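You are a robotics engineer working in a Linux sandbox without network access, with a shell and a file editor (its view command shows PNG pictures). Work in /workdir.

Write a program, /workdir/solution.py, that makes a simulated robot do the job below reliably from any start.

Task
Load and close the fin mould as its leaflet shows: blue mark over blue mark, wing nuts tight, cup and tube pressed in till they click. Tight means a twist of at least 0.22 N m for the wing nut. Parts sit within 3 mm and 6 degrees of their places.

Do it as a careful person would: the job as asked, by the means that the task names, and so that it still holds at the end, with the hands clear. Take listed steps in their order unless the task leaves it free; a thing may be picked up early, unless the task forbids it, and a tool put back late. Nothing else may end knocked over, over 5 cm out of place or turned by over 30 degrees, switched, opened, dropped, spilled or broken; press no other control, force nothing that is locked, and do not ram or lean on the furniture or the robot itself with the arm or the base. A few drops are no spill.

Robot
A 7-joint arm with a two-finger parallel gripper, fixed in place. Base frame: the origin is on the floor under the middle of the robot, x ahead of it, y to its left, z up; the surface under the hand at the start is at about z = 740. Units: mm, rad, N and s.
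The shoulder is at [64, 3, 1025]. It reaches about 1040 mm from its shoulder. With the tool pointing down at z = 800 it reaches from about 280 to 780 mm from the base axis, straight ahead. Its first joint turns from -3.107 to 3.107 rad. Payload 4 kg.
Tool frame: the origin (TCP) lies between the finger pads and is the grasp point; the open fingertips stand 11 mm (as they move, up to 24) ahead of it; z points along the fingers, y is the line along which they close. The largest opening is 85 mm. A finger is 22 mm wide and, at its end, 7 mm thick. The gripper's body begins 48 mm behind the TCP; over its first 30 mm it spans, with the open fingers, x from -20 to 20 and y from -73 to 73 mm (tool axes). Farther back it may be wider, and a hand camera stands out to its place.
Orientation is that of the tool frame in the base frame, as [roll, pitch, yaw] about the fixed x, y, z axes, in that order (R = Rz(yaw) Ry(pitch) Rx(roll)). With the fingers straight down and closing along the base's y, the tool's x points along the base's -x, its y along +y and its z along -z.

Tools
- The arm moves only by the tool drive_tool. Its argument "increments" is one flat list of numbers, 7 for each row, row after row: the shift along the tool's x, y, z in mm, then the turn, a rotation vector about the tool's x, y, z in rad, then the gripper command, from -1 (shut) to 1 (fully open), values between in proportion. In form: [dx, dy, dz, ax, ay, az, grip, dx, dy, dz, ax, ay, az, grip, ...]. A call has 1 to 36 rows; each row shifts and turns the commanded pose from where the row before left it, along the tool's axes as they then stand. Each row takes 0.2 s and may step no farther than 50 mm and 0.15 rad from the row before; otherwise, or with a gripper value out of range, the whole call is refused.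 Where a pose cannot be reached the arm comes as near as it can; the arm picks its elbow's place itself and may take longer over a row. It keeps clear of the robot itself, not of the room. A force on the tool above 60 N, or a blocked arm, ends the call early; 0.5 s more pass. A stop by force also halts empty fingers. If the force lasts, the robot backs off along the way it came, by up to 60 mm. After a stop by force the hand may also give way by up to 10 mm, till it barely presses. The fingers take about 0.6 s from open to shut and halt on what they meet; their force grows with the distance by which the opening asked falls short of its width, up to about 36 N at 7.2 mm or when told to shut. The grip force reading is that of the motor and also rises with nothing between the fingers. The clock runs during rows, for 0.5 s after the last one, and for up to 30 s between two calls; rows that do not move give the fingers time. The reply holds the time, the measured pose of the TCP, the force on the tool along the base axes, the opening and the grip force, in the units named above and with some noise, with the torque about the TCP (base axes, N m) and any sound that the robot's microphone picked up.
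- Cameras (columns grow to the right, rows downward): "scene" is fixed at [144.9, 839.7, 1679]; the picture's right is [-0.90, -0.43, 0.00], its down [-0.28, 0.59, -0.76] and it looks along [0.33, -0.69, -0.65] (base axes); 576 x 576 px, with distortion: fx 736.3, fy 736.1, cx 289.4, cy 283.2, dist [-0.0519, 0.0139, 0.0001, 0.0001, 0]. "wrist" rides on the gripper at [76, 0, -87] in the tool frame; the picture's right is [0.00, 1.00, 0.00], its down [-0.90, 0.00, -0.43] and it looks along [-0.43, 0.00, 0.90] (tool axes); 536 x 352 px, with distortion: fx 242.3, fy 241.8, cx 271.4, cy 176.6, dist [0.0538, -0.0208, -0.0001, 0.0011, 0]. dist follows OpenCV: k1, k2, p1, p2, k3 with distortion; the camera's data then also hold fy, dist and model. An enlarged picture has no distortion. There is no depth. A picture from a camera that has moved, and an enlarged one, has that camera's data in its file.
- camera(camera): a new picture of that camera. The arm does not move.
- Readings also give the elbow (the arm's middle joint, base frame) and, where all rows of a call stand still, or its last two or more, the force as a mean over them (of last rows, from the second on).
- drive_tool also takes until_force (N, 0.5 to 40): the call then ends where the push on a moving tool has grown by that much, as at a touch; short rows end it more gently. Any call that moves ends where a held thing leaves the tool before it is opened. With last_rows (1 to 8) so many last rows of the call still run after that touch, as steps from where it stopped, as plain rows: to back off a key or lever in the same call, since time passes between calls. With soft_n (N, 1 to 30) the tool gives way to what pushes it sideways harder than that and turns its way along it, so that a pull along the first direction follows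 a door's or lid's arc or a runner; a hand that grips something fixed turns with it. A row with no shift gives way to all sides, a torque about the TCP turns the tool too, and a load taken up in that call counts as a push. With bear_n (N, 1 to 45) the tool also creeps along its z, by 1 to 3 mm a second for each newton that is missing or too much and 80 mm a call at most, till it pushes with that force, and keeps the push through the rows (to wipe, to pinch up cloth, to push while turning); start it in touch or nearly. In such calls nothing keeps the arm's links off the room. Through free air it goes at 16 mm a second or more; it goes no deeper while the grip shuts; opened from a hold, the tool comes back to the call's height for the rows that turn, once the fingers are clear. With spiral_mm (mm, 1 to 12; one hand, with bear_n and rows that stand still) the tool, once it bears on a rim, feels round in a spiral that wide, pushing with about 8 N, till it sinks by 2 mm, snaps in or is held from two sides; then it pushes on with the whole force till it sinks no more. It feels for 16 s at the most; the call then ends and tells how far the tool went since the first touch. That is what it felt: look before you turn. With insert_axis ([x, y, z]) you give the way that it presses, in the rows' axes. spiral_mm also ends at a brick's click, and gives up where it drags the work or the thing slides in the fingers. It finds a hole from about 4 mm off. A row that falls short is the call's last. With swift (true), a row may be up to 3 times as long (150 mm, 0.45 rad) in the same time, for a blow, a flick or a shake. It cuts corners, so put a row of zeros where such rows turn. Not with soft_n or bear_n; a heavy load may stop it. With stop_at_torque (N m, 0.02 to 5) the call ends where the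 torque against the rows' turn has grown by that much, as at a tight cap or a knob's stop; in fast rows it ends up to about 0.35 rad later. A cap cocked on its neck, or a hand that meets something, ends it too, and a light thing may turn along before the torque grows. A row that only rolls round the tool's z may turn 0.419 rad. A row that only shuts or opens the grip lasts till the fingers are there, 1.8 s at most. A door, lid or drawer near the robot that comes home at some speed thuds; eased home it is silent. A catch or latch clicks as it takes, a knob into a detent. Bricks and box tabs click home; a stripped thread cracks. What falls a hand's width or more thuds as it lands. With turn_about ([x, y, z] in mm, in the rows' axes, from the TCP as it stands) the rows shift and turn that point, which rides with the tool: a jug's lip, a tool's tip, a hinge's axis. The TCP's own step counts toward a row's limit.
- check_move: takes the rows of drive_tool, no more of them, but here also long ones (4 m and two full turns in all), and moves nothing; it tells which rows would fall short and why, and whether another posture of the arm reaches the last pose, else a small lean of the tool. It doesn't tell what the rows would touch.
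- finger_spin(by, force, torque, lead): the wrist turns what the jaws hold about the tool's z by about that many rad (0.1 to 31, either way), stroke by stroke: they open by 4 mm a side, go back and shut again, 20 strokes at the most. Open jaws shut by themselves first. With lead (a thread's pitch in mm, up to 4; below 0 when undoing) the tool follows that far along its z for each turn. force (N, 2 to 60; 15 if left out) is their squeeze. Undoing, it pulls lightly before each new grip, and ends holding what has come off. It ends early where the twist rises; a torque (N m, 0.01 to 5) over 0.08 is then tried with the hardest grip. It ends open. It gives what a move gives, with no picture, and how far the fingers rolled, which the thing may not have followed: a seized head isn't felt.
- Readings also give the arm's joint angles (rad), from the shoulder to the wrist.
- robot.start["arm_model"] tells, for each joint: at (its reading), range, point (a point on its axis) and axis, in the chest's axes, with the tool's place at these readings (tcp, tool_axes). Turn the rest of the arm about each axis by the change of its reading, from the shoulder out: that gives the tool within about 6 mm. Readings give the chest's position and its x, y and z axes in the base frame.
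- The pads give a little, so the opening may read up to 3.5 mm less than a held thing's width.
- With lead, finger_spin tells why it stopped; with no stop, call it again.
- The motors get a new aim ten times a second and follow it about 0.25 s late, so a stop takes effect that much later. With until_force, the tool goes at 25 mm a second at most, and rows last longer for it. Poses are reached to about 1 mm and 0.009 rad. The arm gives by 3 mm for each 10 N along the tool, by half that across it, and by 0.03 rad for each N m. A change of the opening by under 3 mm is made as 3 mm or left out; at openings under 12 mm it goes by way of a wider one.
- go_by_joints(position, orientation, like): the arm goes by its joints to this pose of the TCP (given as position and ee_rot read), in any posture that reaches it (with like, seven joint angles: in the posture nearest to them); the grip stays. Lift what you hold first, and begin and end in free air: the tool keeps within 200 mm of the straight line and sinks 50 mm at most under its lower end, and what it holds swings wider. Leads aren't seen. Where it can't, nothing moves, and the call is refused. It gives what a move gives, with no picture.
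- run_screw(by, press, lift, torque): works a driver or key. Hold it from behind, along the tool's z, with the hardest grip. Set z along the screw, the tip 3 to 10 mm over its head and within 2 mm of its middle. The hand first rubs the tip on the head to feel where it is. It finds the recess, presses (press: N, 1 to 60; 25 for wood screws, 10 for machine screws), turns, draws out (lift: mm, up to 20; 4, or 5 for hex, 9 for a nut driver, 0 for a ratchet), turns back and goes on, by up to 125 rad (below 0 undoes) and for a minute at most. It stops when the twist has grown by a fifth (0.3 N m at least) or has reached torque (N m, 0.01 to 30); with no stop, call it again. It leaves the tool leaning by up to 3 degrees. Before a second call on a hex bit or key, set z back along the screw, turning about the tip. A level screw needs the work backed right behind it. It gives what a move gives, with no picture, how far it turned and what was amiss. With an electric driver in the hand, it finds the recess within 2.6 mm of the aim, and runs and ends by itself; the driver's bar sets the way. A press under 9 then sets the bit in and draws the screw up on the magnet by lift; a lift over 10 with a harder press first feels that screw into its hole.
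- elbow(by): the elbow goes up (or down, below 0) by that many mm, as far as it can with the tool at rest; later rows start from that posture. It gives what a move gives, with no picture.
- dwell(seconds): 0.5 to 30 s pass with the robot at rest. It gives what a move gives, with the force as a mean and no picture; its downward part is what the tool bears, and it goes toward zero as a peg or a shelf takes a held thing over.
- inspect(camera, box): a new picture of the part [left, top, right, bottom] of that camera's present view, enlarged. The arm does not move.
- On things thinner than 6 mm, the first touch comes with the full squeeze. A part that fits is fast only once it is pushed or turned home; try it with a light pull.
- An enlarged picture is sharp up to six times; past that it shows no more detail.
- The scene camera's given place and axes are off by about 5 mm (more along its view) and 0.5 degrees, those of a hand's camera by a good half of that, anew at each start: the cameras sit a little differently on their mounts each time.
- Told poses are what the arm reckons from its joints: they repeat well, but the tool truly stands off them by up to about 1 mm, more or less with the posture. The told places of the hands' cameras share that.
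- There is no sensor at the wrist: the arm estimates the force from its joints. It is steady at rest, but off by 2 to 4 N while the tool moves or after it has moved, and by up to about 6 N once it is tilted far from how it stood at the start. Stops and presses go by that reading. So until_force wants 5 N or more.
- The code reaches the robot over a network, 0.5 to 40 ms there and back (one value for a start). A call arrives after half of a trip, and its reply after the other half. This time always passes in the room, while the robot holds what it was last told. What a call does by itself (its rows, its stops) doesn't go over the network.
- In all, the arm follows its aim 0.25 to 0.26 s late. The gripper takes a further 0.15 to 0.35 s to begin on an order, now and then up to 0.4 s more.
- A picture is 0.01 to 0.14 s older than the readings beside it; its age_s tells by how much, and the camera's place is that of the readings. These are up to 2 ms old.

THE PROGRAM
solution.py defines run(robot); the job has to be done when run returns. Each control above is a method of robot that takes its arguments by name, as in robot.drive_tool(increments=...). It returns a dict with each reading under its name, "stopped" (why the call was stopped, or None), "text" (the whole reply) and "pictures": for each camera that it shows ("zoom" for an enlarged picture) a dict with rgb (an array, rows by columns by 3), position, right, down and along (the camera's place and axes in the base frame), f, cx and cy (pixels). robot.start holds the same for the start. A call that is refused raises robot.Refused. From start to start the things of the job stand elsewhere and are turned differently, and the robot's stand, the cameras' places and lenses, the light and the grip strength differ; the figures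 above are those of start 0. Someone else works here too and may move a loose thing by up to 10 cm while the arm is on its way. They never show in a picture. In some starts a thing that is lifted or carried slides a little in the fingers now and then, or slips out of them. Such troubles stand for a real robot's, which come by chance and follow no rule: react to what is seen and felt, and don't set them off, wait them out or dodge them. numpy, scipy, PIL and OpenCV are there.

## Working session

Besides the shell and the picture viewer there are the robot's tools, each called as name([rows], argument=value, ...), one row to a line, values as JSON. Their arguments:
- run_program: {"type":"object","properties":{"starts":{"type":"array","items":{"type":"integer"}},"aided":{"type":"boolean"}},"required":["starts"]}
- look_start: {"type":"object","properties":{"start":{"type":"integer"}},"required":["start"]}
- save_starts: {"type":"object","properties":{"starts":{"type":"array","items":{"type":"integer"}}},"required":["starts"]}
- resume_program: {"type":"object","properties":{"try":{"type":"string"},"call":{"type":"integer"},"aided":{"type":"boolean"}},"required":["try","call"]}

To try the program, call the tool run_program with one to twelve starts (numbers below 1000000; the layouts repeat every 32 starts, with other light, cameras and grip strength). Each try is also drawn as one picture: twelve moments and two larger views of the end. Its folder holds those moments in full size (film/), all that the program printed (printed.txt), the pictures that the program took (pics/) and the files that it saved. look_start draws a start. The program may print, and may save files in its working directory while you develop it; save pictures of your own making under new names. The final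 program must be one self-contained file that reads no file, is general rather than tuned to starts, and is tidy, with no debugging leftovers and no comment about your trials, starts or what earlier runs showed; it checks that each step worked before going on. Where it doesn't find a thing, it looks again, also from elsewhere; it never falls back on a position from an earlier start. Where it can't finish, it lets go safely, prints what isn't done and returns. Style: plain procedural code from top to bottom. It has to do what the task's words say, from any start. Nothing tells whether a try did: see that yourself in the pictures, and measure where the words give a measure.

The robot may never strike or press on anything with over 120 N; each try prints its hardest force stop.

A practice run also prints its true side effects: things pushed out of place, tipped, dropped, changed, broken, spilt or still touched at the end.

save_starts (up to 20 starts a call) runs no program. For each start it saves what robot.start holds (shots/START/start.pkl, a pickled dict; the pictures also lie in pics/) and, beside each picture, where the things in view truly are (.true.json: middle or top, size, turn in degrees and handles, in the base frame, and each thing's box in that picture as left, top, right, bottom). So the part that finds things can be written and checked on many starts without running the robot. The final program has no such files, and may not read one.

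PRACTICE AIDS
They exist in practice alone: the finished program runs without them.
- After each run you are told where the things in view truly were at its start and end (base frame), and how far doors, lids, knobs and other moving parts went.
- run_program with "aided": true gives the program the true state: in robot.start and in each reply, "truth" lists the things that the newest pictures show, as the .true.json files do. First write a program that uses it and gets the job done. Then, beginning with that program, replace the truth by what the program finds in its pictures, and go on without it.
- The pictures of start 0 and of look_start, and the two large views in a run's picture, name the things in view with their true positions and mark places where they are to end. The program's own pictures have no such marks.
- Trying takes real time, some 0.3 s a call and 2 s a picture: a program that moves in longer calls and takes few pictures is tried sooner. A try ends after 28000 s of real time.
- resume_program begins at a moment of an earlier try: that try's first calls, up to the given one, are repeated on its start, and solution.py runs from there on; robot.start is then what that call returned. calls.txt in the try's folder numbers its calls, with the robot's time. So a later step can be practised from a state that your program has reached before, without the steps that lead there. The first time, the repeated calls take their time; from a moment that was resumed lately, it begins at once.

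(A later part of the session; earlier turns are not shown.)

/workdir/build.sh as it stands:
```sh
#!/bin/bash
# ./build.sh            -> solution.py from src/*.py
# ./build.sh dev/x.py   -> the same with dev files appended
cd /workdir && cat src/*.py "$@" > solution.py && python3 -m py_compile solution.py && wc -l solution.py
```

run_program(starts=[20,21,22,23,24,25,26,27,28,29,30,31])

```text
start 20: the program ran to its end; ended at 960 s after 705 calls; force stops 0; side effects: none; picture: runs/036_start20/film.png
truly, at the start (base frame, mm): fin mould middle [525.0, 113.0, 770.0], turned -94.0 degrees; steel dowel middle [764.0, 74.0, 758.0], turned -85.0 degrees; steel dowel middle [387.0, 110.0, 758.0], turned 154.0 degrees; brass bush middle [715.0, 72.0, 749.0], turned 113.0 degrees; brass bush middle [539.0, -257.0, 749.0], turned -10.0 degrees; green fin core middle [478.0, -139.0, 749.0], turned 97.0 degrees; mould top middle [439.0, 382.0, 764.0], turned -82.0 degrees; wing nut middle [361.0, -120.0, 751.0], turned 150.0 degrees; wing nut middle [354.0, 8.0, 751.0], turned -67.0 degrees; red pouring cup middle [738.0, -223.0, 755.0], turned 12.0 degrees; white vent tube middle [637.0, -150.0, 775.0], turned -74.0 degrees
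truly, at the end (base frame, mm): fin mould middle [524.0, 113.0, 770.0], turned -93.0 degrees; steel dowel middle [555.0, 21.0, 776.0], turned -127.0 degrees; green fin core middle [524.0, 112.0, 774.0], turned -93.0 degrees; mould top middle [525.0, 113.0, 798.0], turned -93.0 degrees; wing nut middle [511.0, 20.0, 803.0], turned 91.0 degrees; red pouring cup middle [520.0, 163.0, 804.0], turned -6.0 degrees; white vent tube middle [535.0, 60.0, 809.0], turned -39.0 degrees; drilled block middle [632.0, -133.0, 749.0], turned -74.0 degrees; zinc anode middle [465.0, -330.0, 748.0], turned -10.0 degrees; black cleat middle [585.0, -330.0, 748.0], turned 5.0 degrees
truly, parts that move: brown mailer left inner wall turns from 90 (shut) to 0 (open) degrees: 0 at the start, 0 to 0 on the way, 0 at the end; brown mailer left wall top turns from 90 (shut) to 0 (open) degrees: 0 at the start, 0 to 0 on the way, 0 at the end; brown mailer left outer wall turns from 90 (shut) to 0 (open) degrees: -0 at the start, -0 to -0 on the way, -0 at the end; brown mailer left back ear turns from 90 (shut) to 0 (open) degrees: 0 at the start, 0 to 0 on the way, 0 at the end; brown mailer left front ear turns from 90 (shut) to 0 (open) degrees: -0 at the start, -0 to -0 on the way, -0 at the end; brown mailer left lid wing turns from 90 (shut) to 0 (open) degrees: 0 at the start, 0 to 0 on the way, 0 at the end
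The dowel is in place.
The dowel is in place.
The bush is in place.
At the bush: the bush slipped out of the fingers
The bush is in place.
The core is in place.
The top is in place.
The nut is in place.
The nut is in place.
At the cup: the cup slipped out of the fingers
The cup is in place.
The tube is in place.
The mould is loaded and closed.

start 21: the program ran to its end; ended at 969 s after 687 calls; force stops 0; side effects: none; picture: runs/036_start21/film.png
truly, at the start (base frame, mm): fin mould middle [666.0, 66.0, 770.0], turned -3.0 degrees; steel dowel middle [472.0, 55.0, 758.0], turned 165.0 degrees; steel dowel middle [523.0, -37.0, 758.0], turned -136.0 degrees; brass bush middle [757.0, -55.0, 749.0], turned -60.0 degrees; brass bush middle [612.0, -172.0, 749.0], turned -46.0 degrees; green fin core middle [481.0, -165.0, 749.0], turned -106.0 degrees; mould top middle [531.0, 334.0, 764.0], turned 94.0 degrees; wing nut middle [606.0, -314.0, 751.0], turned 72.0 degrees; wing nut middle [858.0, -70.0, 751.0], turned -8.0 degrees; red pouring cup middle [668.0, -228.0, 755.0], turned 39.0 degrees; white vent tube middle [744.0, -217.0, 775.0], turned -99.0 degrees
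truly, at the end (base frame, mm): fin mould middle [667.0, 66.0, 770.0], turned -3.0 degrees; steel dowel middle [579.0, 107.0, 776.0], turned 122.0 degrees; steel dowel middle [759.0, 97.0, 776.0], turned -39.0 degrees; mould top middle [668.0, 66.0, 798.0], turned -3.0 degrees; wing nut middle [761.0, 54.0, 803.0], turned 93.0 degrees; wing nut middle [573.0, 63.0, 803.0], turned 96.0 degrees; red pouring cup middle [617.0, 61.0, 804.0], turned 49.0 degrees; white vent tube middle [720.0, 77.0, 809.0], turned -82.0 degrees; fin mould leaflet middle [1010.0, 29.0, 873.0], turned -94.0 degrees; drilled block middle [747.0, -199.0, 749.0], turned -99.0 degrees
truly, parts that move: brown mailer left inner wall turns from 90 (shut) to 0 (open) degrees: 0 at the start, 0 to 0 on the way, 0 at the end; brown mailer left wall top turns from 90 (shut) to 0 (open) degrees: 0 at the start, 0 to 0 on the way, 0 at the end
The dowel is in place.
The dowel is in place.
The bush is in place.
The bush is in place.
At the core: the core is not where it was
The core is in place.
The top is in place.
The nut is in place.
At the nut: the nut slipped out of the fingers
The nut is in place.
The cup is in place.
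The tube is in place.
The mould is loaded and closed.

start 22: the program ran to its end; ended at 780 s after 549 calls; force stops 0; side effects: none; picture: runs/036_start22/film.png
truly, at the start (base frame, mm): fin mould middle [603.0, 34.0, 770.0], turned -105.0 degrees; steel dowel middle [523.0, -126.0, 758.0], turned 19.0 degrees; steel dowel middle [814.0, -325.0, 758.0], turned 9.0 degrees; brass bush middle [732.0, -97.0, 749.0], turned -44.0 degrees; brass bush middle [613.0, -128.0, 749.0], turned -111.0 degrees; green fin core middle [576.0, -226.0, 749.0], turned -162.0 degrees; mould top middle [528.0, 341.0, 764.0], turned 37.0 degrees; wing nut middle [428.0, -62.0, 751.0], turned -64.0 degrees; wing nut middle [456.0, -264.0, 751.0], turned -44.0 degrees; red pouring cup middle [763.0, -260.0, 755.0], turned 126.0 degrees; white vent tube middle [705.0, -248.0, 775.0], turned -90.0 degrees
truly, at the end (base frame, mm): fin mould middle [603.0, 34.0, 770.0], turned -105.0 degrees; steel dowel middle [661.0, 112.0, 776.0], turned 45.0 degrees; steel dowel middle [615.0, -62.0, 776.0], turned -70.0 degrees; mould top middle [604.0, 34.0, 798.0], turned -105.0 degrees; wing nut middle [620.0, 127.0, 803.0], turned 93.0 degrees; wing nut middle [571.0, -55.0, 803.0], turned 82.0 degrees; red pouring cup middle [609.0, 84.0, 804.0], turned -16.0 degrees; white vent tube middle [603.0, -20.0, 809.0], turned -89.0 degrees; fin mould leaflet middle [944.0, 77.0, 873.0], turned -90.0 degrees; drilled block middle [705.0, -230.0, 749.0], turned -90.0 degrees
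truly, parts that move: brown mailer left inner wall turns from 90 (shut) to 0 (open) degrees: 0 at the start, 0 to 0 on the way, 0 at the end; brown mailer left wall top turns from 90 (shut) to 0 (open) degrees: 0 at the start, 0 to 0 on the way, 0 at the end; brown mailer left outer wall turns from 90 (shut) to 0 (open) degrees: -0 at the start, -0 to -0 on the way, -0 at the end; brown mailer left back ear turns from 90 (shut) to 0 (open) degrees: 0 at the start, 0 to 0 on the way, 0 at the end
The dowel is in place.
The dowel is in place.
The bush is in place.
The bush is in place.
The core is in place.
The top is in place.
The nut is in place.
The nut is in place.
The cup is in place.
The tube is in place.
The mould is loaded and closed.

start 23: the program ran to its end; ended at 780 s after 548 calls; force stops 0; side effects: none; picture: runs/036_start23/film.png
truly, at the start (base frame, mm): fin mould middle [506.0, 59.0, 770.0], turned 2.0 degrees; steel dowel middle [727.0, -202.0, 758.0], turned 178.0 degrees; steel dowel middle [653.0, -346.0, 758.0], turned -163.0 degrees; brass bush middle [776.0, -180.0, 749.0], turned 90.0 degrees; brass bush middle [578.0, -58.0, 749.0], turned 169.0 degrees; green fin core middle [411.0, -120.0, 749.0], turned -69.0 degrees; mould top middle [561.0, 301.0, 764.0], turned 131.0 degrees; wing nut middle [432.0, -310.0, 751.0], turned -63.0 degrees; wing nut middle [384.0, -244.0, 751.0], turned -176.0 degrees; red pouring cup middle [516.0, -175.0, 755.0], turned 109.0 degrees; white vent tube middle [602.0, -205.0, 775.0], turned -52.0 degrees
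truly, at the end (base frame, mm): fin mould middle [505.0, 59.0, 770.0], turned 2.0 degrees; steel dowel middle [414.0, 93.0, 776.0], turned -71.0 degrees; steel dowel middle [594.0, 98.0, 776.0], turned -176.0 degrees; mould top middle [505.0, 60.0, 798.0], turned 2.0 degrees; wing nut middle [599.0, 54.0, 803.0], turned 87.0 degrees; wing nut middle [411.0, 49.0, 803.0], turned -145.0 degrees; red pouring cup middle [455.0, 50.0, 804.0], turned -73.0 degrees; white vent tube middle [557.0, 74.0, 809.0], turned -28.0 degrees; fin mould leaflet middle [844.0, 94.0, 873.0], turned -88.0 degrees; drilled block middle [591.0, -191.0, 749.0], turned -52.0 degrees
truly, parts that move: brown mailer left inner wall turns from 90 (shut) to 0 (open) degrees: 0 at the start, 0 to 0 on the way, 0 at the end; brown mailer left wall top turns from 90 (shut) to 0 (open) degrees: 0 at the start, 0 to 0 on the way, 0 at the end; brown mailer left outer wall turns from 90 (shut) to 0 (open) degrees: -0 at the start, -0 to -0 on the way, -0 at the end; brown mailer left lid wing turns from 90 (shut) to 0 (open) degrees: 0 at the start, 0 to 0 on the way, 0 at the end
The dowel is in place.
The dowel is in place.
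The bush is in place.
The bush is in place.
The core is in place.
The top is in place.
The nut is in place.
The nut is in place.
The cup is in place.
The tube is in place.
The mould is loaded and closed.

start 24: the program ran to its end; ended at 839 s after 566 calls; force stops 0; side effects: none; picture: runs/036_start24/film.png
truly, at the start (base frame, mm): fin mould middle [651.0, 62.0, 770.0], turned 26.0 degrees; steel dowel middle [547.0, -310.0, 758.0], turned -51.0 degrees; steel dowel middle [594.0, -118.0, 758.0], turned -47.0 degrees; brass bush middle [419.0, 80.0, 749.0], turned -59.0 degrees; brass bush middle [563.0, -208.0, 749.0], turned -49.0 degrees; green fin core middle [434.0, -173.0, 749.0], turned -161.0 degrees; mould top middle [501.0, 330.0, 764.0], turned -121.0 degrees; wing nut middle [762.0, -231.0, 751.0], turned 171.0 degrees; wing nut middle [433.0, -62.0, 751.0], turned -121.0 degrees; red pouring cup middle [730.0, -173.0, 755.0], turned 130.0 degrees; white vent tube middle [649.0, -260.0, 775.0], turned -84.0 degrees; zinc anode middle [465.0, -430.0, 748.0], turned -10.0 degrees; drilled block middle [647.0, -242.0, 749.0], turned -84.0 degrees; black cleat middle [585.0, -430.0, 748.0], turned 5.0 degrees; brown mailer left inner wall middle [480.0, -546.0, 741.0], turned to 0.0 degrees (shut 90.0, open 0.0); brown mailer left wall top middle [480.0, -580.0, 741.0], turned to 0.0 degrees (shut 90.0, open 0.0)
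truly, at the end (base frame, mm): fin mould middle [652.0, 61.0, 770.0], turned 27.0 degrees; steel dowel middle [716.0, 134.0, 776.0], turned -15.0 degrees; steel dowel middle [555.0, 53.0, 776.0], turned -30.0 degrees; mould top middle [652.0, 61.0, 798.0], turned 27.0 degrees; wing nut middle [739.0, 96.0, 803.0], turned -90.0 degrees; wing nut middle [571.0, 12.0, 803.0], turned -78.0 degrees; red pouring cup middle [611.0, 32.0, 804.0], turned 131.0 degrees; white vent tube middle [693.0, 96.0, 809.0], turned -85.0 degrees; fin mould leaflet middle [921.0, -45.0, 873.0], turned -91.0 degrees; drilled block middle [647.0, -242.0, 749.0], turned -84.0 degrees
truly, parts that move: brown mailer left inner wall turns from 90 (shut) to 0 (open) degrees: 0 at the start, 0 to 0 on the way, 0 at the end; brown mailer left wall top turns from 90 (shut) to 0 (open) degrees: 0 at the start, 0 to 0 on the way, 0 at the end; brown mailer left outer wall turns from 90 (shut) to 0 (open) degrees: -0 at the start, -0 to -0 on the way, -0 at the end; brown mailer left lid wing turns from 90 (shut) to 0 (open) degrees: 0 at the start, 0 to 0 on the way, 0 at the end
The dowel is in place.
The dowel is in place.
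The bush is in place.
The bush is in place.
The core is in place.
The top is in place.
The nut is in place.
The nut is in place.
The cup is in place.
The tube is in place.
The mould is loaded and closed.

start 25: the program ran to its end; ended at 976 s after 690 calls; force stops 0; side effects: none; picture: runs/036_start25/film.png
truly, at the start (base frame, mm): fin mould middle [654.0, 129.0, 770.0], turned -15.0 degrees; steel dowel middle [630.0, -117.0, 758.0], turned 83.0 degrees; steel dowel middle [622.0, -70.0, 758.0], turned 59.0 degrees; brass bush middle [831.0, -36.0, 749.0], turned 35.0 degrees; brass bush middle [701.0, -99.0, 749.0], turned -153.0 degrees; green fin core middle [489.0, -220.0, 749.0], turned -81.0 degrees; mould top middle [573.0, 355.0, 764.0], turned 18.0 degrees; wing nut middle [554.0, -79.0, 751.0], turned -140.0 degrees; wing nut middle [880.0, -80.0, 751.0], turned 150.0 degrees; red pouring cup middle [714.0, -156.0, 755.0], turned -180.0 degrees; white vent tube middle [755.0, -148.0, 775.0], turned -90.0 degrees
truly, at the end (base frame, mm): fin mould middle [655.0, 130.0, 770.0], turned -15.0 degrees; steel dowel middle [751.0, 142.0, 776.0], turned 109.0 degrees; steel dowel middle [577.0, 188.0, 776.0], turned 87.0 degrees; mould top middle [656.0, 130.0, 798.0], turned -15.0 degrees; wing nut middle [562.0, 146.0, 803.0], turned -78.0 degrees; wing nut middle [744.0, 98.0, 803.0], turned -93.0 degrees; red pouring cup middle [605.0, 135.0, 804.0], turned 57.0 degrees; white vent tube middle [709.0, 130.0, 809.0], turned -50.0 degrees; fin mould leaflet middle [973.0, 185.0, 873.0], turned -94.0 degrees; drilled block middle [756.0, -130.0, 749.0], turned -90.0 degrees
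truly, parts that move: brown mailer left inner wall turns from 90 (shut) to 0 (open) degrees: 0 at the start, 0 to 0 on the way, 0 at the end; brown mailer left wall top turns from 90 (shut) to 0 (open) degrees: 0 at the start, 0 to 0 on the way, 0 at the end; brown mailer left front ear turns from 90 (shut) to 0 (open) degrees: -0 at the start, -0 to -0 on the way, -0 at the end; brown mailer left outer wall turns from 90 (shut) to 0 (open) degrees: -0 at the start, -0 to -0 on the way, -0 at the end
The dowel is in place.
The dowel is in place.
The bush is in place.
The bush is in place.
The core is in place.
The top is in place.
The nut is in place.
At the nut: no nut is to be seen
At the nut: no nut is to be seen
The nut is in place.
The cup is in place.
The tube is in place.
The mould is loaded and closed.

start 26: the program ran to its end; ended at 875 s after 608 calls; force stops 0; side effects: none; picture: runs/036_start26/film.png
truly, at the start (base frame, mm): fin mould middle [598.0, 70.0, 770.0], turned -12.0 degrees; steel dowel middle [667.0, -106.0, 758.0], turned 110.0 degrees; steel dowel middle [670.0, -65.0, 758.0], turned -166.0 degrees; brass bush middle [514.0, -150.0, 749.0], turned 63.0 degrees; brass bush middle [562.0, -271.0, 749.0], turned 63.0 degrees; green fin core middle [397.0, 15.0, 749.0], turned 104.0 degrees; mould top middle [585.0, 332.0, 764.0], turned 32.0 degrees; wing nut middle [768.0, -232.0, 751.0], turned -85.0 degrees; wing nut middle [422.0, -118.0, 751.0], turned 3.0 degrees; red pouring cup middle [487.0, -304.0, 755.0], turned 163.0 degrees; white vent tube middle [642.0, -251.0, 775.0], turned -76.0 degrees; zinc anode middle [465.0, -380.0, 748.0], turned -10.0 degrees; drilled block middle [637.0, -234.0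, 749.0], turned -76.0 degrees; black cleat middle [585.0, -380.0, 748.0], turned 5.0 degrees; brown mailer left inner wall middle [480.0, -496.0, 741.0], turned to 0.0 degrees (shut 90.0, open 0.0); brown mailer left wall top middle [480.0, -530.0, 741.0], turned to 0.0 degrees (shut 90.0, open 0.0)
truly, at the end (base frame, mm): fin mould middle [598.0, 70.0, 770.0], turned -12.0 degrees; steel dowel middle [694.0, 86.0, 776.0], turned 112.0 degrees; steel dowel middle [518.0, 124.0, 776.0], turned -158.0 degrees; mould top middle [599.0, 69.0, 798.0], turned -12.0 degrees; wing nut middle [689.0, 43.0, 803.0], turned 97.0 degrees; wing nut middle [505.0, 82.0, 803.0], turned 100.0 degrees; red pouring cup middle [549.0, 72.0, 804.0], turned 126.0 degrees; white vent tube middle [653.0, 71.0, 809.0], turned -60.0 degrees; fin mould leaflet middle [901.0, 89.0, 873.0], turned -95.0 degrees; drilled block middle [637.0, -234.0, 749.0], turned -76.0 degrees
truly, parts that move: brown mailer left inner wall turns from 90 (shut) to 0 (open) degrees: 0 at the start, 0 to 0 on the way, 0 at the end; brown mailer left wall top turns from 90 (shut) to 0 (open) degrees: 0 at the start, 0 to 0 on the way, 0 at the end; brown mailer left outer wall turns from 90 (shut) to 0 (open) degrees: -0 at the start, -0 to -0 on the way, -0 at the end; brown mailer left lid wing turns from 90 (shut) to 0 (open) degrees: 0 at the start, 0 to 0 on the way, 0 at the end
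The dowel is in place.
The dowel is in place.
The bush is in place.
The bush is in place.
The core is in place.
The top is in place.
The nut is in place.
At the nut: the nut slipped out of the fingers
The nut is in place.
The cup is in place.
The tube is in place.
The mould is loaded and closed.

start 27: the program ran to its end; ended at 793 s after 549 calls; force stops 0; side effects: none; picture: runs/036_start27/film.png
truly, at the start (base frame, mm): fin mould middle [623.0, 92.0, 770.0], turned -174.0 degrees; steel dowel middle [386.0, 43.0, 758.0], turned 141.0 degrees; steel dowel middle [468.0, -88.0, 758.0], turned 7.0 degrees; brass bush middle [363.0, -206.0, 749.0], turned -125.0 degrees; brass bush middle [420.0, -35.0, 749.0], turned 61.0 degrees; green fin core middle [509.0, -292.0, 749.0], turned 12.0 degrees; mould top middle [485.0, 286.0, 764.0], turned -180.0 degrees; wing nut middle [440.0, 154.0, 751.0], turned -67.0 degrees; wing nut middle [738.0, -88.0, 751.0], turned -102.0 degrees; red pouring cup middle [408.0, -80.0, 755.0], turned 62.0 degrees; white vent tube middle [665.0, -126.0, 775.0], turned -90.0 degrees; drilled block middle [665.0, -108.0, 749.0], turned -90.0 degrees; fin mould leaflet middle [895.0, 37.0, 873.0], turned -88.0 degrees
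truly, at the end (base frame, mm): fin mould middle [623.0, 92.0, 770.0], turned -174.0 degrees; steel dowel middle [537.0, 47.0, 776.0], turned 137.0 degrees; steel dowel middle [716.0, 65.0, 776.0], turned -19.0 degrees; brass bush middle [668.0, 110.0, 774.0], turned 153.0 degrees; mould top middle [623.0, 92.0, 798.0], turned -174.0 degrees; wing nut middle [528.0, 90.0, 803.0], turned 100.0 degrees; wing nut middle [716.0, 109.0, 803.0], turned 101.0 degrees; red pouring cup middle [672.0, 105.0, 804.0], turned 59.0 degrees; white vent tube middle [572.0, 74.0, 809.0], turned -31.0 degrees; drilled block middle [665.0, -108.0, 749.0], turned -90.0 degrees; fin mould leaflet middle [895.0, 37.0, 873.0], turned -88.0 degrees
truly, parts that move: brown mailer left inner wall turns from 90 (shut) to 0 (open) degrees: 0 at the start, 0 to 0 on the way, 0 at the end; brown mailer left wall top turns from 90 (shut) to 0 (open) degrees: 0 at the start, 0 to 0 on the way, 0 at the end; brown mailer left outer wall turns from 90 (shut) to 0 (open) degrees: -0 at the start, -0 to -0 on the way, -0 at the end
The dowel is in place.
The dowel is in place.
The bush is in place.
The bush is in place.
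The core is in place.
The top is in place.
The nut is in place.
The nut is in place.
The cup is in place.
The tube is in place.
The mould is loaded and closed.

start 28: the program ran to its end; ended at 962 s after 853 calls; force stops 0; side effects: none; picture: runs/036_start28/film.png
truly, at the start (base frame, mm): fin mould middle [591.0, 123.0, 770.0], turned -101.0 degrees; steel dowel middle [779.0, -101.0, 758.0], turned 31.0 degrees; steel dowel middle [720.0, 166.0, 758.0], turned -178.0 degrees; brass bush middle [635.0, -206.0, 749.0], turned 27.0 degrees; brass bush middle [867.0, -174.0, 749.0], turned 119.0 degrees; green fin core middle [459.0, -174.0, 749.0], turned -42.0 degrees; mould top middle [597.0, 391.0, 764.0], turned -139.0 degrees; wing nut middle [567.0, -115.0, 751.0], turned -164.0 degrees; wing nut middle [555.0, -54.0, 751.0], turned -18.0 degrees; red pouring cup middle [652.0, -78.0, 759.0], turned -8.0 degrees; white vent tube middle [699.0, -145.0, 775.0], turned -86.0 degrees; zinc anode middle [515.0, -330.0, 748.0], turned -10.0 degrees; black cleat middle [635.0, -330.0, 748.0], turned 5.0 degrees; brown mailer left inner wall middle [530.0, -446.0, 741.0], turned to 0.0 degrees (shut 90.0, open 0.0); brown mailer left wall top middle [530.0, -480.0, 741.0], turned to 0.0 degrees (shut 90.0, open 0.0); drilled block middle [698.0, -127.0, 749.0], turned -86.0 degrees
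truly, at the end (base frame, mm): fin mould middle [590.0, 123.0, 770.0], turned -101.0 degrees; steel dowel middle [642.0, 205.0, 776.0], turned -168.0 degrees; brass bush middle [586.0, 172.0, 774.0], turned -91.0 degrees; green fin core middle [589.0, 123.0, 774.0], turned -101.0 degrees; mould top middle [590.0, 124.0, 798.0], turned -101.0 degrees; wing nut middle [565.0, 33.0, 803.0], turned -79.0 degrees; wing nut middle [600.0, 217.0, 803.0], turned 111.0 degrees; red pouring cup middle [652.0, -78.0, 759.0], turned -8.0 degrees; white vent tube middle [699.0, -145.0, 775.0], turned -86.0 degrees; drilled block middle [698.0, -127.0, 749.0], turned -86.0 degrees; fin mould leaflet middle [966.0, 165.0, 873.0], turned -88.0 degrees
truly, parts that move: brown mailer left inner wall turns from 90 (shut) to 0 (open) degrees: 0 at the start, 0 to 0 on the way, 0 at the end; brown mailer left wall top turns from 90 (shut) to 0 (open) degrees: 0 at the start, 0 to 0 on the way, 0 at the end; brown mailer left outer wall turns from 90 (shut) to 0 (open) degrees: -0 at the start, -0 to -0 on the way, -0 at the end; brown mailer left front ear turns from 90 (shut) to 0 (open) degrees: -0 at the start, -0 to -0 on the way, -0 at the end; brown mailer left back ear turns from 90 (shut) to 0 (open) degrees: 0 at the start, 0 to 0 on the way, 0 at the end; brown mailer left lid wing turns from 90 (shut) to 0 (open) degrees: 0 at the start, 0 to 0 on the way, 0 at the end
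The dowel is in place.
The dowel is in place.
The bush is in place.
The bush is in place.
The core is in place.
The top is in place.
The nut is in place.
The nut is in place.
At the cup: the cup is not where it was
At the cup: no cup is to be seen
At the cup: no cup is to be seen
At the cup: no cup is to be seen
At the cup: no cup is to be seen
At the cup: no cup is to be seen
At the cup: no cup is to be seen
At the cup: no cup is to be seen
At the cup: no cup is to be seen
At the cup: no cup is to be seen
Not done: cup, tube

start 29: the program ran to its end; ended at 764 s after 531 calls; force stops 0; side effects: none; picture: runs/036_start29/film.png
truly, at the start (base frame, mm): fin mould middle [557.0, 121.0, 770.0], turned -96.0 degrees; steel dowel middle [642.0, -250.0, 758.0], turned 92.0 degrees; steel dowel middle [751.0, -93.0, 758.0], turned -170.0 degrees; brass bush middle [387.0, 67.0, 749.0], turned -126.0 degrees; brass bush middle [809.0, -188.0, 749.0], turned 126.0 degrees; green fin core middle [472.0, -106.0, 749.0], turned 175.0 degrees; mould top middle [534.0, 349.0, 764.0], turned 14.0 degrees; wing nut middle [410.0, -32.0, 751.0], turned 102.0 degrees; wing nut middle [591.0, -104.0, 751.0], turned 50.0 degrees; red pouring cup middle [707.0, 113.0, 755.0], turned 176.0 degrees; white vent tube middle [655.0, -148.0, 775.0], turned -90.0 degrees
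truly, at the end (base frame, mm): fin mould middle [556.0, 121.0, 770.0], turned -96.0 degrees; steel dowel middle [583.0, 28.0, 776.0], turned 130.0 degrees; steel dowel middle [601.0, 207.0, 776.0], turned -132.0 degrees; mould top middle [556.0, 121.0, 798.0], turned -96.0 degrees; wing nut middle [557.0, 215.0, 803.0], turned -88.0 degrees; wing nut middle [538.0, 28.0, 803.0], turned 86.0 degrees; red pouring cup middle [553.0, 171.0, 804.0], turned -23.0 degrees; white vent tube middle [563.0, 68.0, 809.0], turned -106.0 degrees; fin mould leaflet middle [879.0, 176.0, 873.0], turned -96.0 degrees; drilled block middle [655.0, -130.0, 749.0], turned -90.0 degrees
truly, parts that move: brown mailer left outer wall turns from 90 (shut) to 0 (open) degrees: -0 at the start, -0 to -0 on the way, -0 at the end; brown mailer left front ear turns from 90 (shut) to 0 (open) degrees: -0 at the start, -0 to -0 on the way, -0 at the end; brown mailer left lid wing turns from 90 (shut) to 0 (open) degrees: 0 at the start, 0 to 0 on the way, 0 at the end; brown mailer left inner wall turns from 90 (shut) to 0 (open) degrees: 0 at the start, 0 to 0 on the way, 0 at the end; brown mailer left wall top turns from 90 (shut) to 0 (open) degrees: 0 at the start, 0 to 0 on the way, 0 at the end; brown mailer left back ear turns from 90 (shut) to 0 (open) degrees: 0 at the start, 0 to 0 on the way, 0 at the end
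The dowel is in place.
The dowel is in place.
The bush is in place.
The bush is in place.
The core is in place.
The top is in place.
The nut is in place.
The nut is in place.
The cup is in place.
The tube is in place.
The mould is loaded and closed.

start 30: the program ran to its end; ended at 975 s after 679 calls; force stops 0; side effects: none; picture: runs/036_start30/film.png
truly, at the start (base frame, mm): fin mould middle [518.0, 27.0, 770.0], turned -95.0 degrees; steel dowel middle [675.0, -143.0, 758.0], turned -150.0 degrees; steel dowel middle [552.0, -194.0, 758.0], turned -75.0 degrees; brass bush middle [628.0, -36.0, 749.0], turned -75.0 degrees; brass bush middle [413.0, 182.0, 749.0], turned -60.0 degrees; green fin core middle [382.0, -175.0, 749.0], turned -95.0 degrees; mould top middle [555.0, 322.0, 764.0], turned 98.0 degrees; wing nut middle [381.0, -43.0, 751.0], turned 74.0 degrees; wing nut middle [718.0, 29.0, 751.0], turned 37.0 degrees; red pouring cup middle [490.0, -187.0, 755.0], turned -97.0 degrees; white vent tube middle [626.0, -258.0, 775.0], turned -89.0 degrees
truly, at the end (base frame, mm): fin mould middle [517.0, 27.0, 770.0], turned -95.0 degrees; steel dowel middle [545.0, -66.0, 776.0], turned -45.0 degrees; brass bush middle [508.0, 75.0, 774.0], turned -110.0 degrees; mould top middle [517.0, 26.0, 798.0], turned -95.0 degrees; wing nut middle [518.0, 121.0, 803.0], turned 97.0 degrees; wing nut middle [501.0, -66.0, 803.0], turned 71.0 degrees; red pouring cup middle [514.0, 77.0, 804.0], turned 5.0 degrees; white vent tube middle [525.0, -27.0, 809.0], turned -28.0 degrees; drilled block middle [626.0, -240.0, 749.0], turned -89.0 degrees; zinc anode middle [465.0, -380.0, 748.0], turned -10.0 degrees;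 black cleat middle [585.0, -380.0, 748.0], turned 5.0 degrees; fin mould leaflet middle [889.0, 115.0, 873.0], turned -82.0 degrees
truly, parts that move: brown mailer left inner wall turns from 90 (shut) to 0 (open) degrees: 0 at the start, 0 to 0 on the way, 0 at the end; brown mailer left wall top turns from 90 (shut) to 0 (open) degrees: 0 at the start, 0 to 0 on the way, 0 at the end; brown mailer left outer wall turns from 90 (shut) to 0 (open) degrees: -0 at the start, -0 to -0 on the way, -0 at the end
The dowel is in place.
The dowel is in place.
The bush is in place.
The bush is in place.
The core is in place.
At the top: the top is not where it was
The top is in place.
The nut is in place.
At the nut: the nut slipped out of the fingers
The nut is in place.
The cup is in place.
The tube is in place.
The mould is loaded and closed.

start 31: the program ran to its end; ended at 1063 s after 763 calls; force stops 0; side effects: none; picture: runs/036_start31/film.png
truly, at the start (base frame, mm): fin mould middle [603.0, 157.0, 770.0], turned 180.0 degrees; steel dowel middle [436.0, -12.0, 758.0], turned -161.0 degrees; steel dowel middle [473.0, 27.0, 758.0], turned 163.0 degrees; brass bush middle [746.0, -294.0, 749.0], turned 169.0 degrees; brass bush middle [454.0, 60.0, 749.0], turned -115.0 degrees; green fin core middle [559.0, -17.0, 749.0], turned 91.0 degrees; mould top middle [525.0, 342.0, 764.0], turned -22.0 degrees; wing nut middle [647.0, -11.0, 751.0], turned 165.0 degrees; wing nut middle [479.0, -168.0, 751.0], turned -53.0 degrees; red pouring cup middle [738.0, -10.0, 755.0], turned -135.0 degrees; white vent tube middle [675.0, -186.0, 775.0], turned -73.0 degrees
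truly, at the end (base frame, mm): fin mould middle [603.0, 157.0, 770.0], turned 180.0 degrees; steel dowel middle [513.0, 122.0, 776.0], turned 164.0 degrees; steel dowel middle [693.0, 121.0, 776.0], turned 132.0 degrees; mould top middle [604.0, 158.0, 798.0], turned 179.0 degrees; wing nut middle [697.0, 165.0, 803.0], turned -72.0 degrees; wing nut middle [509.0, 166.0, 803.0], turned 104.0 degrees; red pouring cup middle [654.0, 165.0, 804.0], turned -52.0 degrees; white vent tube middle [552.0, 145.0, 809.0], turned -120.0 degrees; drilled block middle [670.0, -169.0, 749.0], turned -73.0 degrees; fin mould leaflet middle [911.0, 0.0, 873.0], turned -88.0 degrees
truly, parts that move: brown mailer left inner wall turns from 90 (shut) to 0 (open) degrees: 0 at the start, 0 to 0 on the way, 0 at the end; brown mailer left wall top turns from 90 (shut) to 0 (open) degrees: 0 at the start, 0 to 0 on the way, 0 at the end; brown mailer left outer wall turns from 90 (shut) to 0 (open) degrees: -0 at the start, -0 to -0 on the way, -0 at the end; brown mailer left front ear turns from 90 (shut) to 0 (open) degrees: -0 at the start, -0 to -0 on the way, -0 at the end; brown mailer left back ear turns from 90 (shut) to 0 (open) degrees: 0 at the start, 0 to 0 on the way, 0 at the end
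The dowel is in place.
The dowel is in place.
The bush is in place.
The bush is in place.
The core is in place.
The top is in place.
The nut is in place.
The nut is in place.
At the cup: the cup slipped out of the fingers
At the cup: the cup is not where it was
The cup is in place.
At the tube: the tube slipped out of the fingers
The tube is in place.
The mould is loaded and closed.
```

View /workdir/runs/036_start28/film.png

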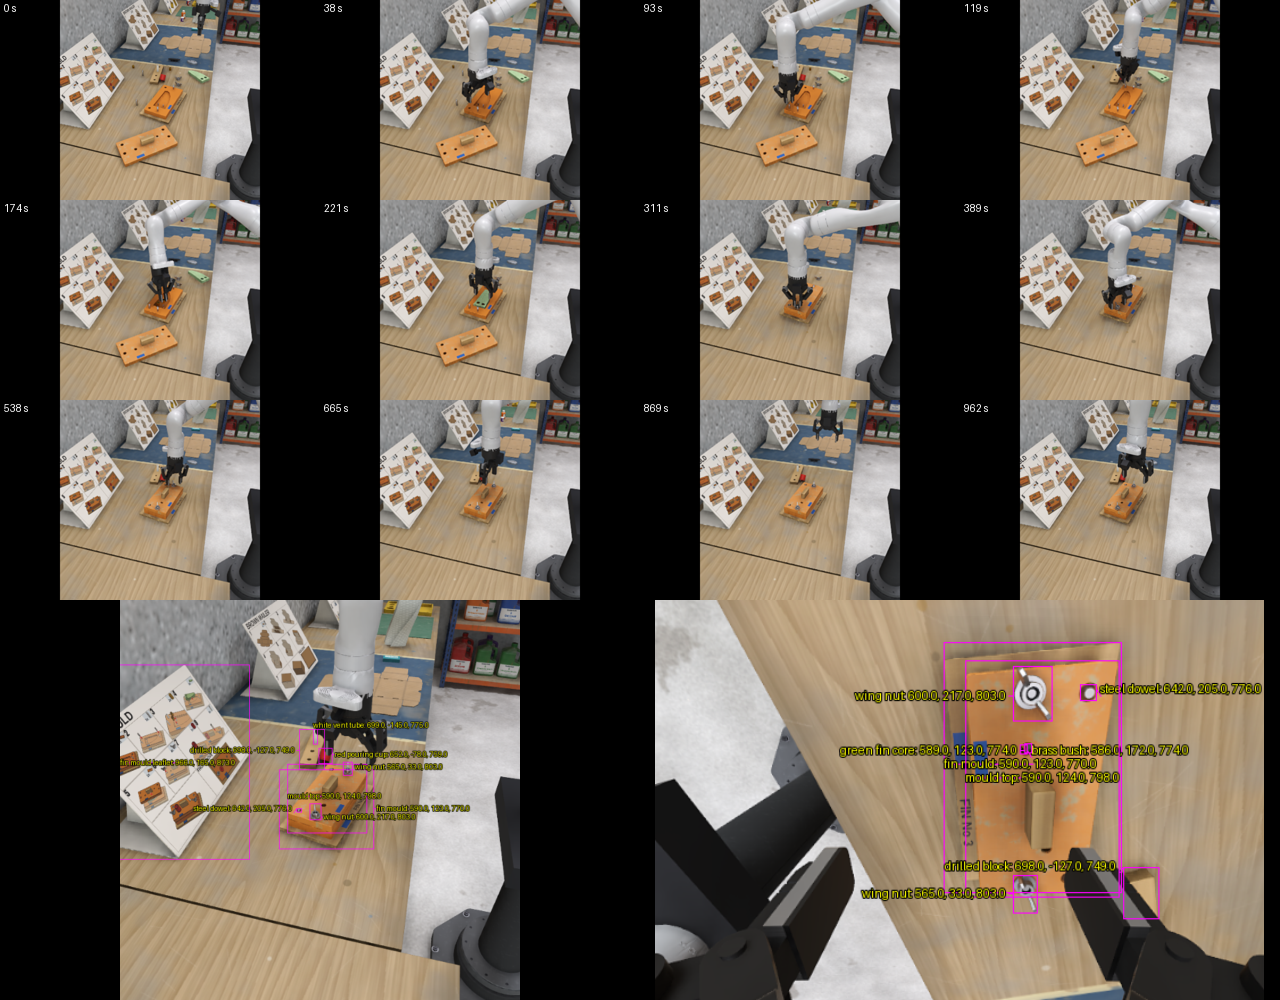

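```bash
cd /workdir && cp solution.py /tmp/solution_v36.py && ls runs/036_start28 runs/036_start28/pics | head -60; ls runs/036_start28/pics | wc -l; cat dev/trace.py dev/collect.py
```

```text
runs/036_start28:
calls.txt
film
film.png
pics
printed.txt
solution.py

runs/036_start28/pics:
000_scene.json
000_scene.png
000_wrist.json
000_wrist.png
001_wrist.json
001_wrist.png
009_zoom.json
009_zoom.png
010_zoom.json
010_zoom.png
011_zoom.json
011_zoom.png
014_zoom.json
014_zoom.png
015_zoom.json
015_zoom.png
016_zoom.json
016_zoom.png
018_zoom.json
018_zoom.png
019_zoom.json
019_zoom.png
020_zoom.json
020_zoom.png
022_zoom.json
022_zoom.png
023_zoom.json
023_zoom.png
024_zoom.json
024_zoom.png
026_zoom.json
026_zoom.png
027_zoom.json
027_zoom.png
028_zoom.json
028_zoom.png
031_zoom.json
031_zoom.png
032_zoom.json
032_zoom.png
033_zoom.json
033_zoom.png
035_zoom.json
035_zoom.png
036_zoom.json
036_zoom.png
037_zoom.json
037_zoom.png
039_zoom.json
039_zoom.png
040_zoom.json
740


# ================================================================ DEV TRACE (not part of the final program)
import pickle, time, traceback, builtins
np.set_printoptions(suppress=True, linewidth=220, precision=2)
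_depth = [0]; _views = []; _shots = [0]
_tracefile = open('trace.txt', 'w')
def _say(*a): builtins.print(f"{arm.reply['clock']:6.1f}" + '  ' * _depth[0], *a, file=_tracefile, flush=True)
def print(*a):
    _say('>>', *a)
    if 'is in place' not in a[0]: builtins.print(f"{arm.reply['clock']:.0f}", *a)
def _short(v):
    if isinstance(v, np.ndarray) and v.shape == (4, 4):
        return f"[{v[0,3]:.1f},{v[1,3]:.1f},{v[2,3]:.1f} h{np.degrees(bearing(v[:3,0])):.0f} t{np.degrees(np.arccos(min(1,abs(v[2,2])))):.1f}]"
    if isinstance(v, Bag):
        if hasattr(v, 'cost') and not hasattr(v, 'grip'): return 'NOWAY'
        if hasattr(v, 'cost'): return f"way(c{v.cost:.2f} w{v.width} o{v.opening} pick{_short(v.start@v.grip)} place{_short(v.goal@v.grip)})"
        return getattr(v, 'kind', 'bag') + (_short(v.T) if hasattr(v, 'T') else '')
    if isinstance(v, (float, np.floating)): return f'{v:.2f}'
    if isinstance(v, (list, tuple, np.ndarray)): return '..'
    return str(v)
def _wrap(name, after=None):
    f = globals()[name]
    def g(*a, **k):
        head = name + '(' + ','.join(_short(x) for x in a) + ')'
        _depth[0] += 1
        try: r = f(*a, **k)
        finally: _depth[0] -= 1
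        _say(head, '->', _short(r), after(r, *a) if after else '')
        return r
    globals()[name] = g
def _state(*a):
    r = arm.reply
    return f"{_short(arm.tool)} F{r['contact_force']} Tz{r['ft_torque'][2]} w{arm.width} q{np.round(r['joint angles'],1)[[2,5,6]]}" + (' CLICK' if arm.clicked else '')
_quality = quality; _lastq = [None]; _qs = []
def quality(form, T, views, screens=()):
    q = _quality(form, T, views, screens); _lastq[0] = (form, T, views, screens, q); _qs.append(q); return q
def _overlay(tag, form=None, T=None):
    f, t, views, screens, q = _lastq[0]
    form, T = form or f, t if T is None else T
    v = views[-1]; im = np.ascontiguousarray(v.rgb[:, :, ::-1]).astype(np.uint8)
    P, N = edges(form, T, v, screens)
    for u in project(v, P) if len(P) else []: cv2.circle(im, (int(u[0] * 16), int(u[1] * 16)), 12, (0, 255, 0), -1, cv2.LINE_AA, 4)
    q = _quality(form, T, [v], screens); _shots[0] += 1
    cv2.putText(im, f"{_shots[0]} {tag} t{arm.reply['clock']:.0f} q{q:.2f}", (4, 16), 0, .55, (255, 255, 0), 1, cv2.LINE_AA)
    cv2.imwrite(f'o{_shots[0]:03d}_{tag}.jpg', im)
    return f'q{q:.2f} n{len(P)} #{_shots[0]}'
def _failing(name):
    f = globals()[name]
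    def g(*a, **k):
        try: return f(*a, **k)
        except Trouble:
            _say(name, 'FAILED', _overlay(name + '_failed')); raise
    globals()[name] = g
_failing('recheck'); _failing('measure_load')
_wrap('recheck', lambda r, t, *a: _overlay('recheck'))
_wrap('measure_load', lambda r, *a: f"{arm.held.T[:3,3]} z{arm.held.T[:3,2]} x{arm.held.T[:3,0]} w{arm.width} " + _overlay('load', None, arm.tool @ arm.held.T))
_wrap('fit_mould', lambda r, *a: _short(world.mould) + ' ' + _overlay('mould'))
_wrap('find_in_seat', lambda r, s: (f'dz {r[2,3]-BENCH-s.seat[2,3]:.1f} proud {proud(s,r):.1f} ' if r is not None else '') + _overlay('seat', None, r))
_wrap('aim'); _wrap('unwind'); _wrap('calibrate', lambda *a: f'{lens.mount[:3,3]} {np.degrees(turn_of(lens.mount))} {lens.scale:.4f}')
_wrap('survey', lambda *a: ' '.join(_short(t) for t in world.loose) + ' leaflet ' + ' '.join(_short(T) for f, T in world.leaflet))
_wrap('plan_move', lambda r, *a: '' if r.direct else 'VIA'); _wrap('shove', lambda *a: _state()); _wrap('put_down')
_wrap('lower', lambda *a: _state())
_wrap('sink', lambda r, s, *a: f'left {way_left(s):.1f}')
for _n in ('start_thread', 'twist_felt', 'tighten', 'press', 'take'): _wrap(_n, _state)
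_note = note; _detail = open('detail.txt', 'w'); _named = set('take put_down travel glide settle lower jaws aim sink start_thread press tighten twist_felt let_go examine find_in_seat scan calibrate unwind clear_hand'.split())
def note(reply):
    _note(reply)
    _detail.write(f"{reply['clock']:6.1f} {'/'.join(f.name for f in traceback.extract_stack()[:-1] if f.name in _named)} {_state()} g{reply['gripper_force']} {(reply['stopped'] or '')[:60]}\n"); _detail.flush()
    odd = [l for l in reply['text'].splitlines() if l.split(':')[0] not in ('clock', 'position', 'ee_rot', 'contact_force', 'ft_torque', 'grip_width', 'gripper_force', 'joint angles', 'elbow', 'chest position', 'chest axes', 'mean force', "joints allow a turn about the tool's z of") and 'as much as was asked' not in l and reply['clock'] > 0]
    if odd: _say('!!', ' | '.join(odd)[:200], _state())
_scan = scan; _scans = []
def scan():
    views = _scan()
    _scans.append([dict(rgb=v.rgb.astype(np.uint8), told=v.told, f=v.f, centre=v.centre, tool=v.screens[0][1]) for v in views])
    pickle.dump((_scans, lens.mount, lens.scale), open('scans.pkl', 'wb'))
    return views
_run = run
def run(robot):
    try: _run(robot)
    except Exception: builtins.print(traceback.format_exc())
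    pickle.dump((_scans, lens.mount, lens.scale), open('scans.pkl', 'wb'))


# ================================================================ DEV COLLECT (records pictures; logs truth when aided, never uses it)
NAMES = dict(dowel='steel dowel', bush='brass bush', core='green fin core', top='mould top', nut='wing nut', cup='red pouring cup', tube='white vent tube')
_log = []; _last_truth = [None]; _surveys = []
def _things(): return dict(mould=world.mould, done=[(s.kind, s.seat) for s in world.done], loose=[(t.kind, t.T) for t in world.loose], mirages=list(world.mirages), mishap=world.mishap)
def _record(pic, tag, truth):
    _log.append(dict(png=cv2.imencode('.png', pic['rgb'])[1], pic={k: v for k, v in pic.items() if k != 'rgb'}, tool=arm.tool, width=arm.width, clock=arm.reply['clock'], tag=tag,
                     held=(arm.held.kind, arm.held.T) if arm.held else None, truth=truth, nominal=lens.nominal, lens=(lens.mount, lens.scale), joints=arm.reply['joint angles'], **_things()))
def photo(box, with_load=True):
    reply = arm.robot.inspect(camera='wrist', box=[float(edge) for edge in box])
    picture = reply['pictures']['zoom']; _last_truth[0] = reply.get('truth')
    names = [f.name for f in traceback.extract_stack()[:-1] if f.name[0] not in '_<' and f.name not in ('g', 'look', 'run', 'do_step')]
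    if 'scan' not in names: _record(picture, '/'.join(names[-3:]), reply.get('truth'))
    held = [(SHAPES[arm.held.kind], arm.tool @ arm.held.T)] if arm.held and with_load else []
    return make_view(picture, arm.tool, arm.width, held)
_survey2 = survey
def survey():
    _surveys.append(_things()); _survey2()
_note2 = note
def note(reply):
    _note2(reply)
    if getattr(arm, 'held', None) and reply.get('truth'):
        c = [t for t in reply['truth'] if t['name'] == NAMES[arm.held.kind]]
        if c:
            t = min(c, key=lambda t: norm(np.array(t['centre']) - arm.tool[:3, 3])); T = arm.tool @ arm.held.T
            _detail.write(f"{reply['clock']:6.1f}    TRUTH {arm.held.kind} in tool {apply(inv(arm.tool), t['centre'])} belief {apply(arm.held.T, SHAPES[arm.held.kind].middle)} tilt {t['tilt']} vs {np.degrees(np.arccos(np.clip(T[2,2],-1,1))):.0f} yaw {t['yaw']}\n")
_run2 = run
def run(robot):
    _run2(robot)
    pickle.dump(_log, open('log.pkl', 'wb')); pickle.dump(_surveys, open('surveys.pkl', 'wb'))
```

```bash
cd /workdir && ./build.sh dev/trace.py dev/collect.py
```

```text
1795 solution.py
```

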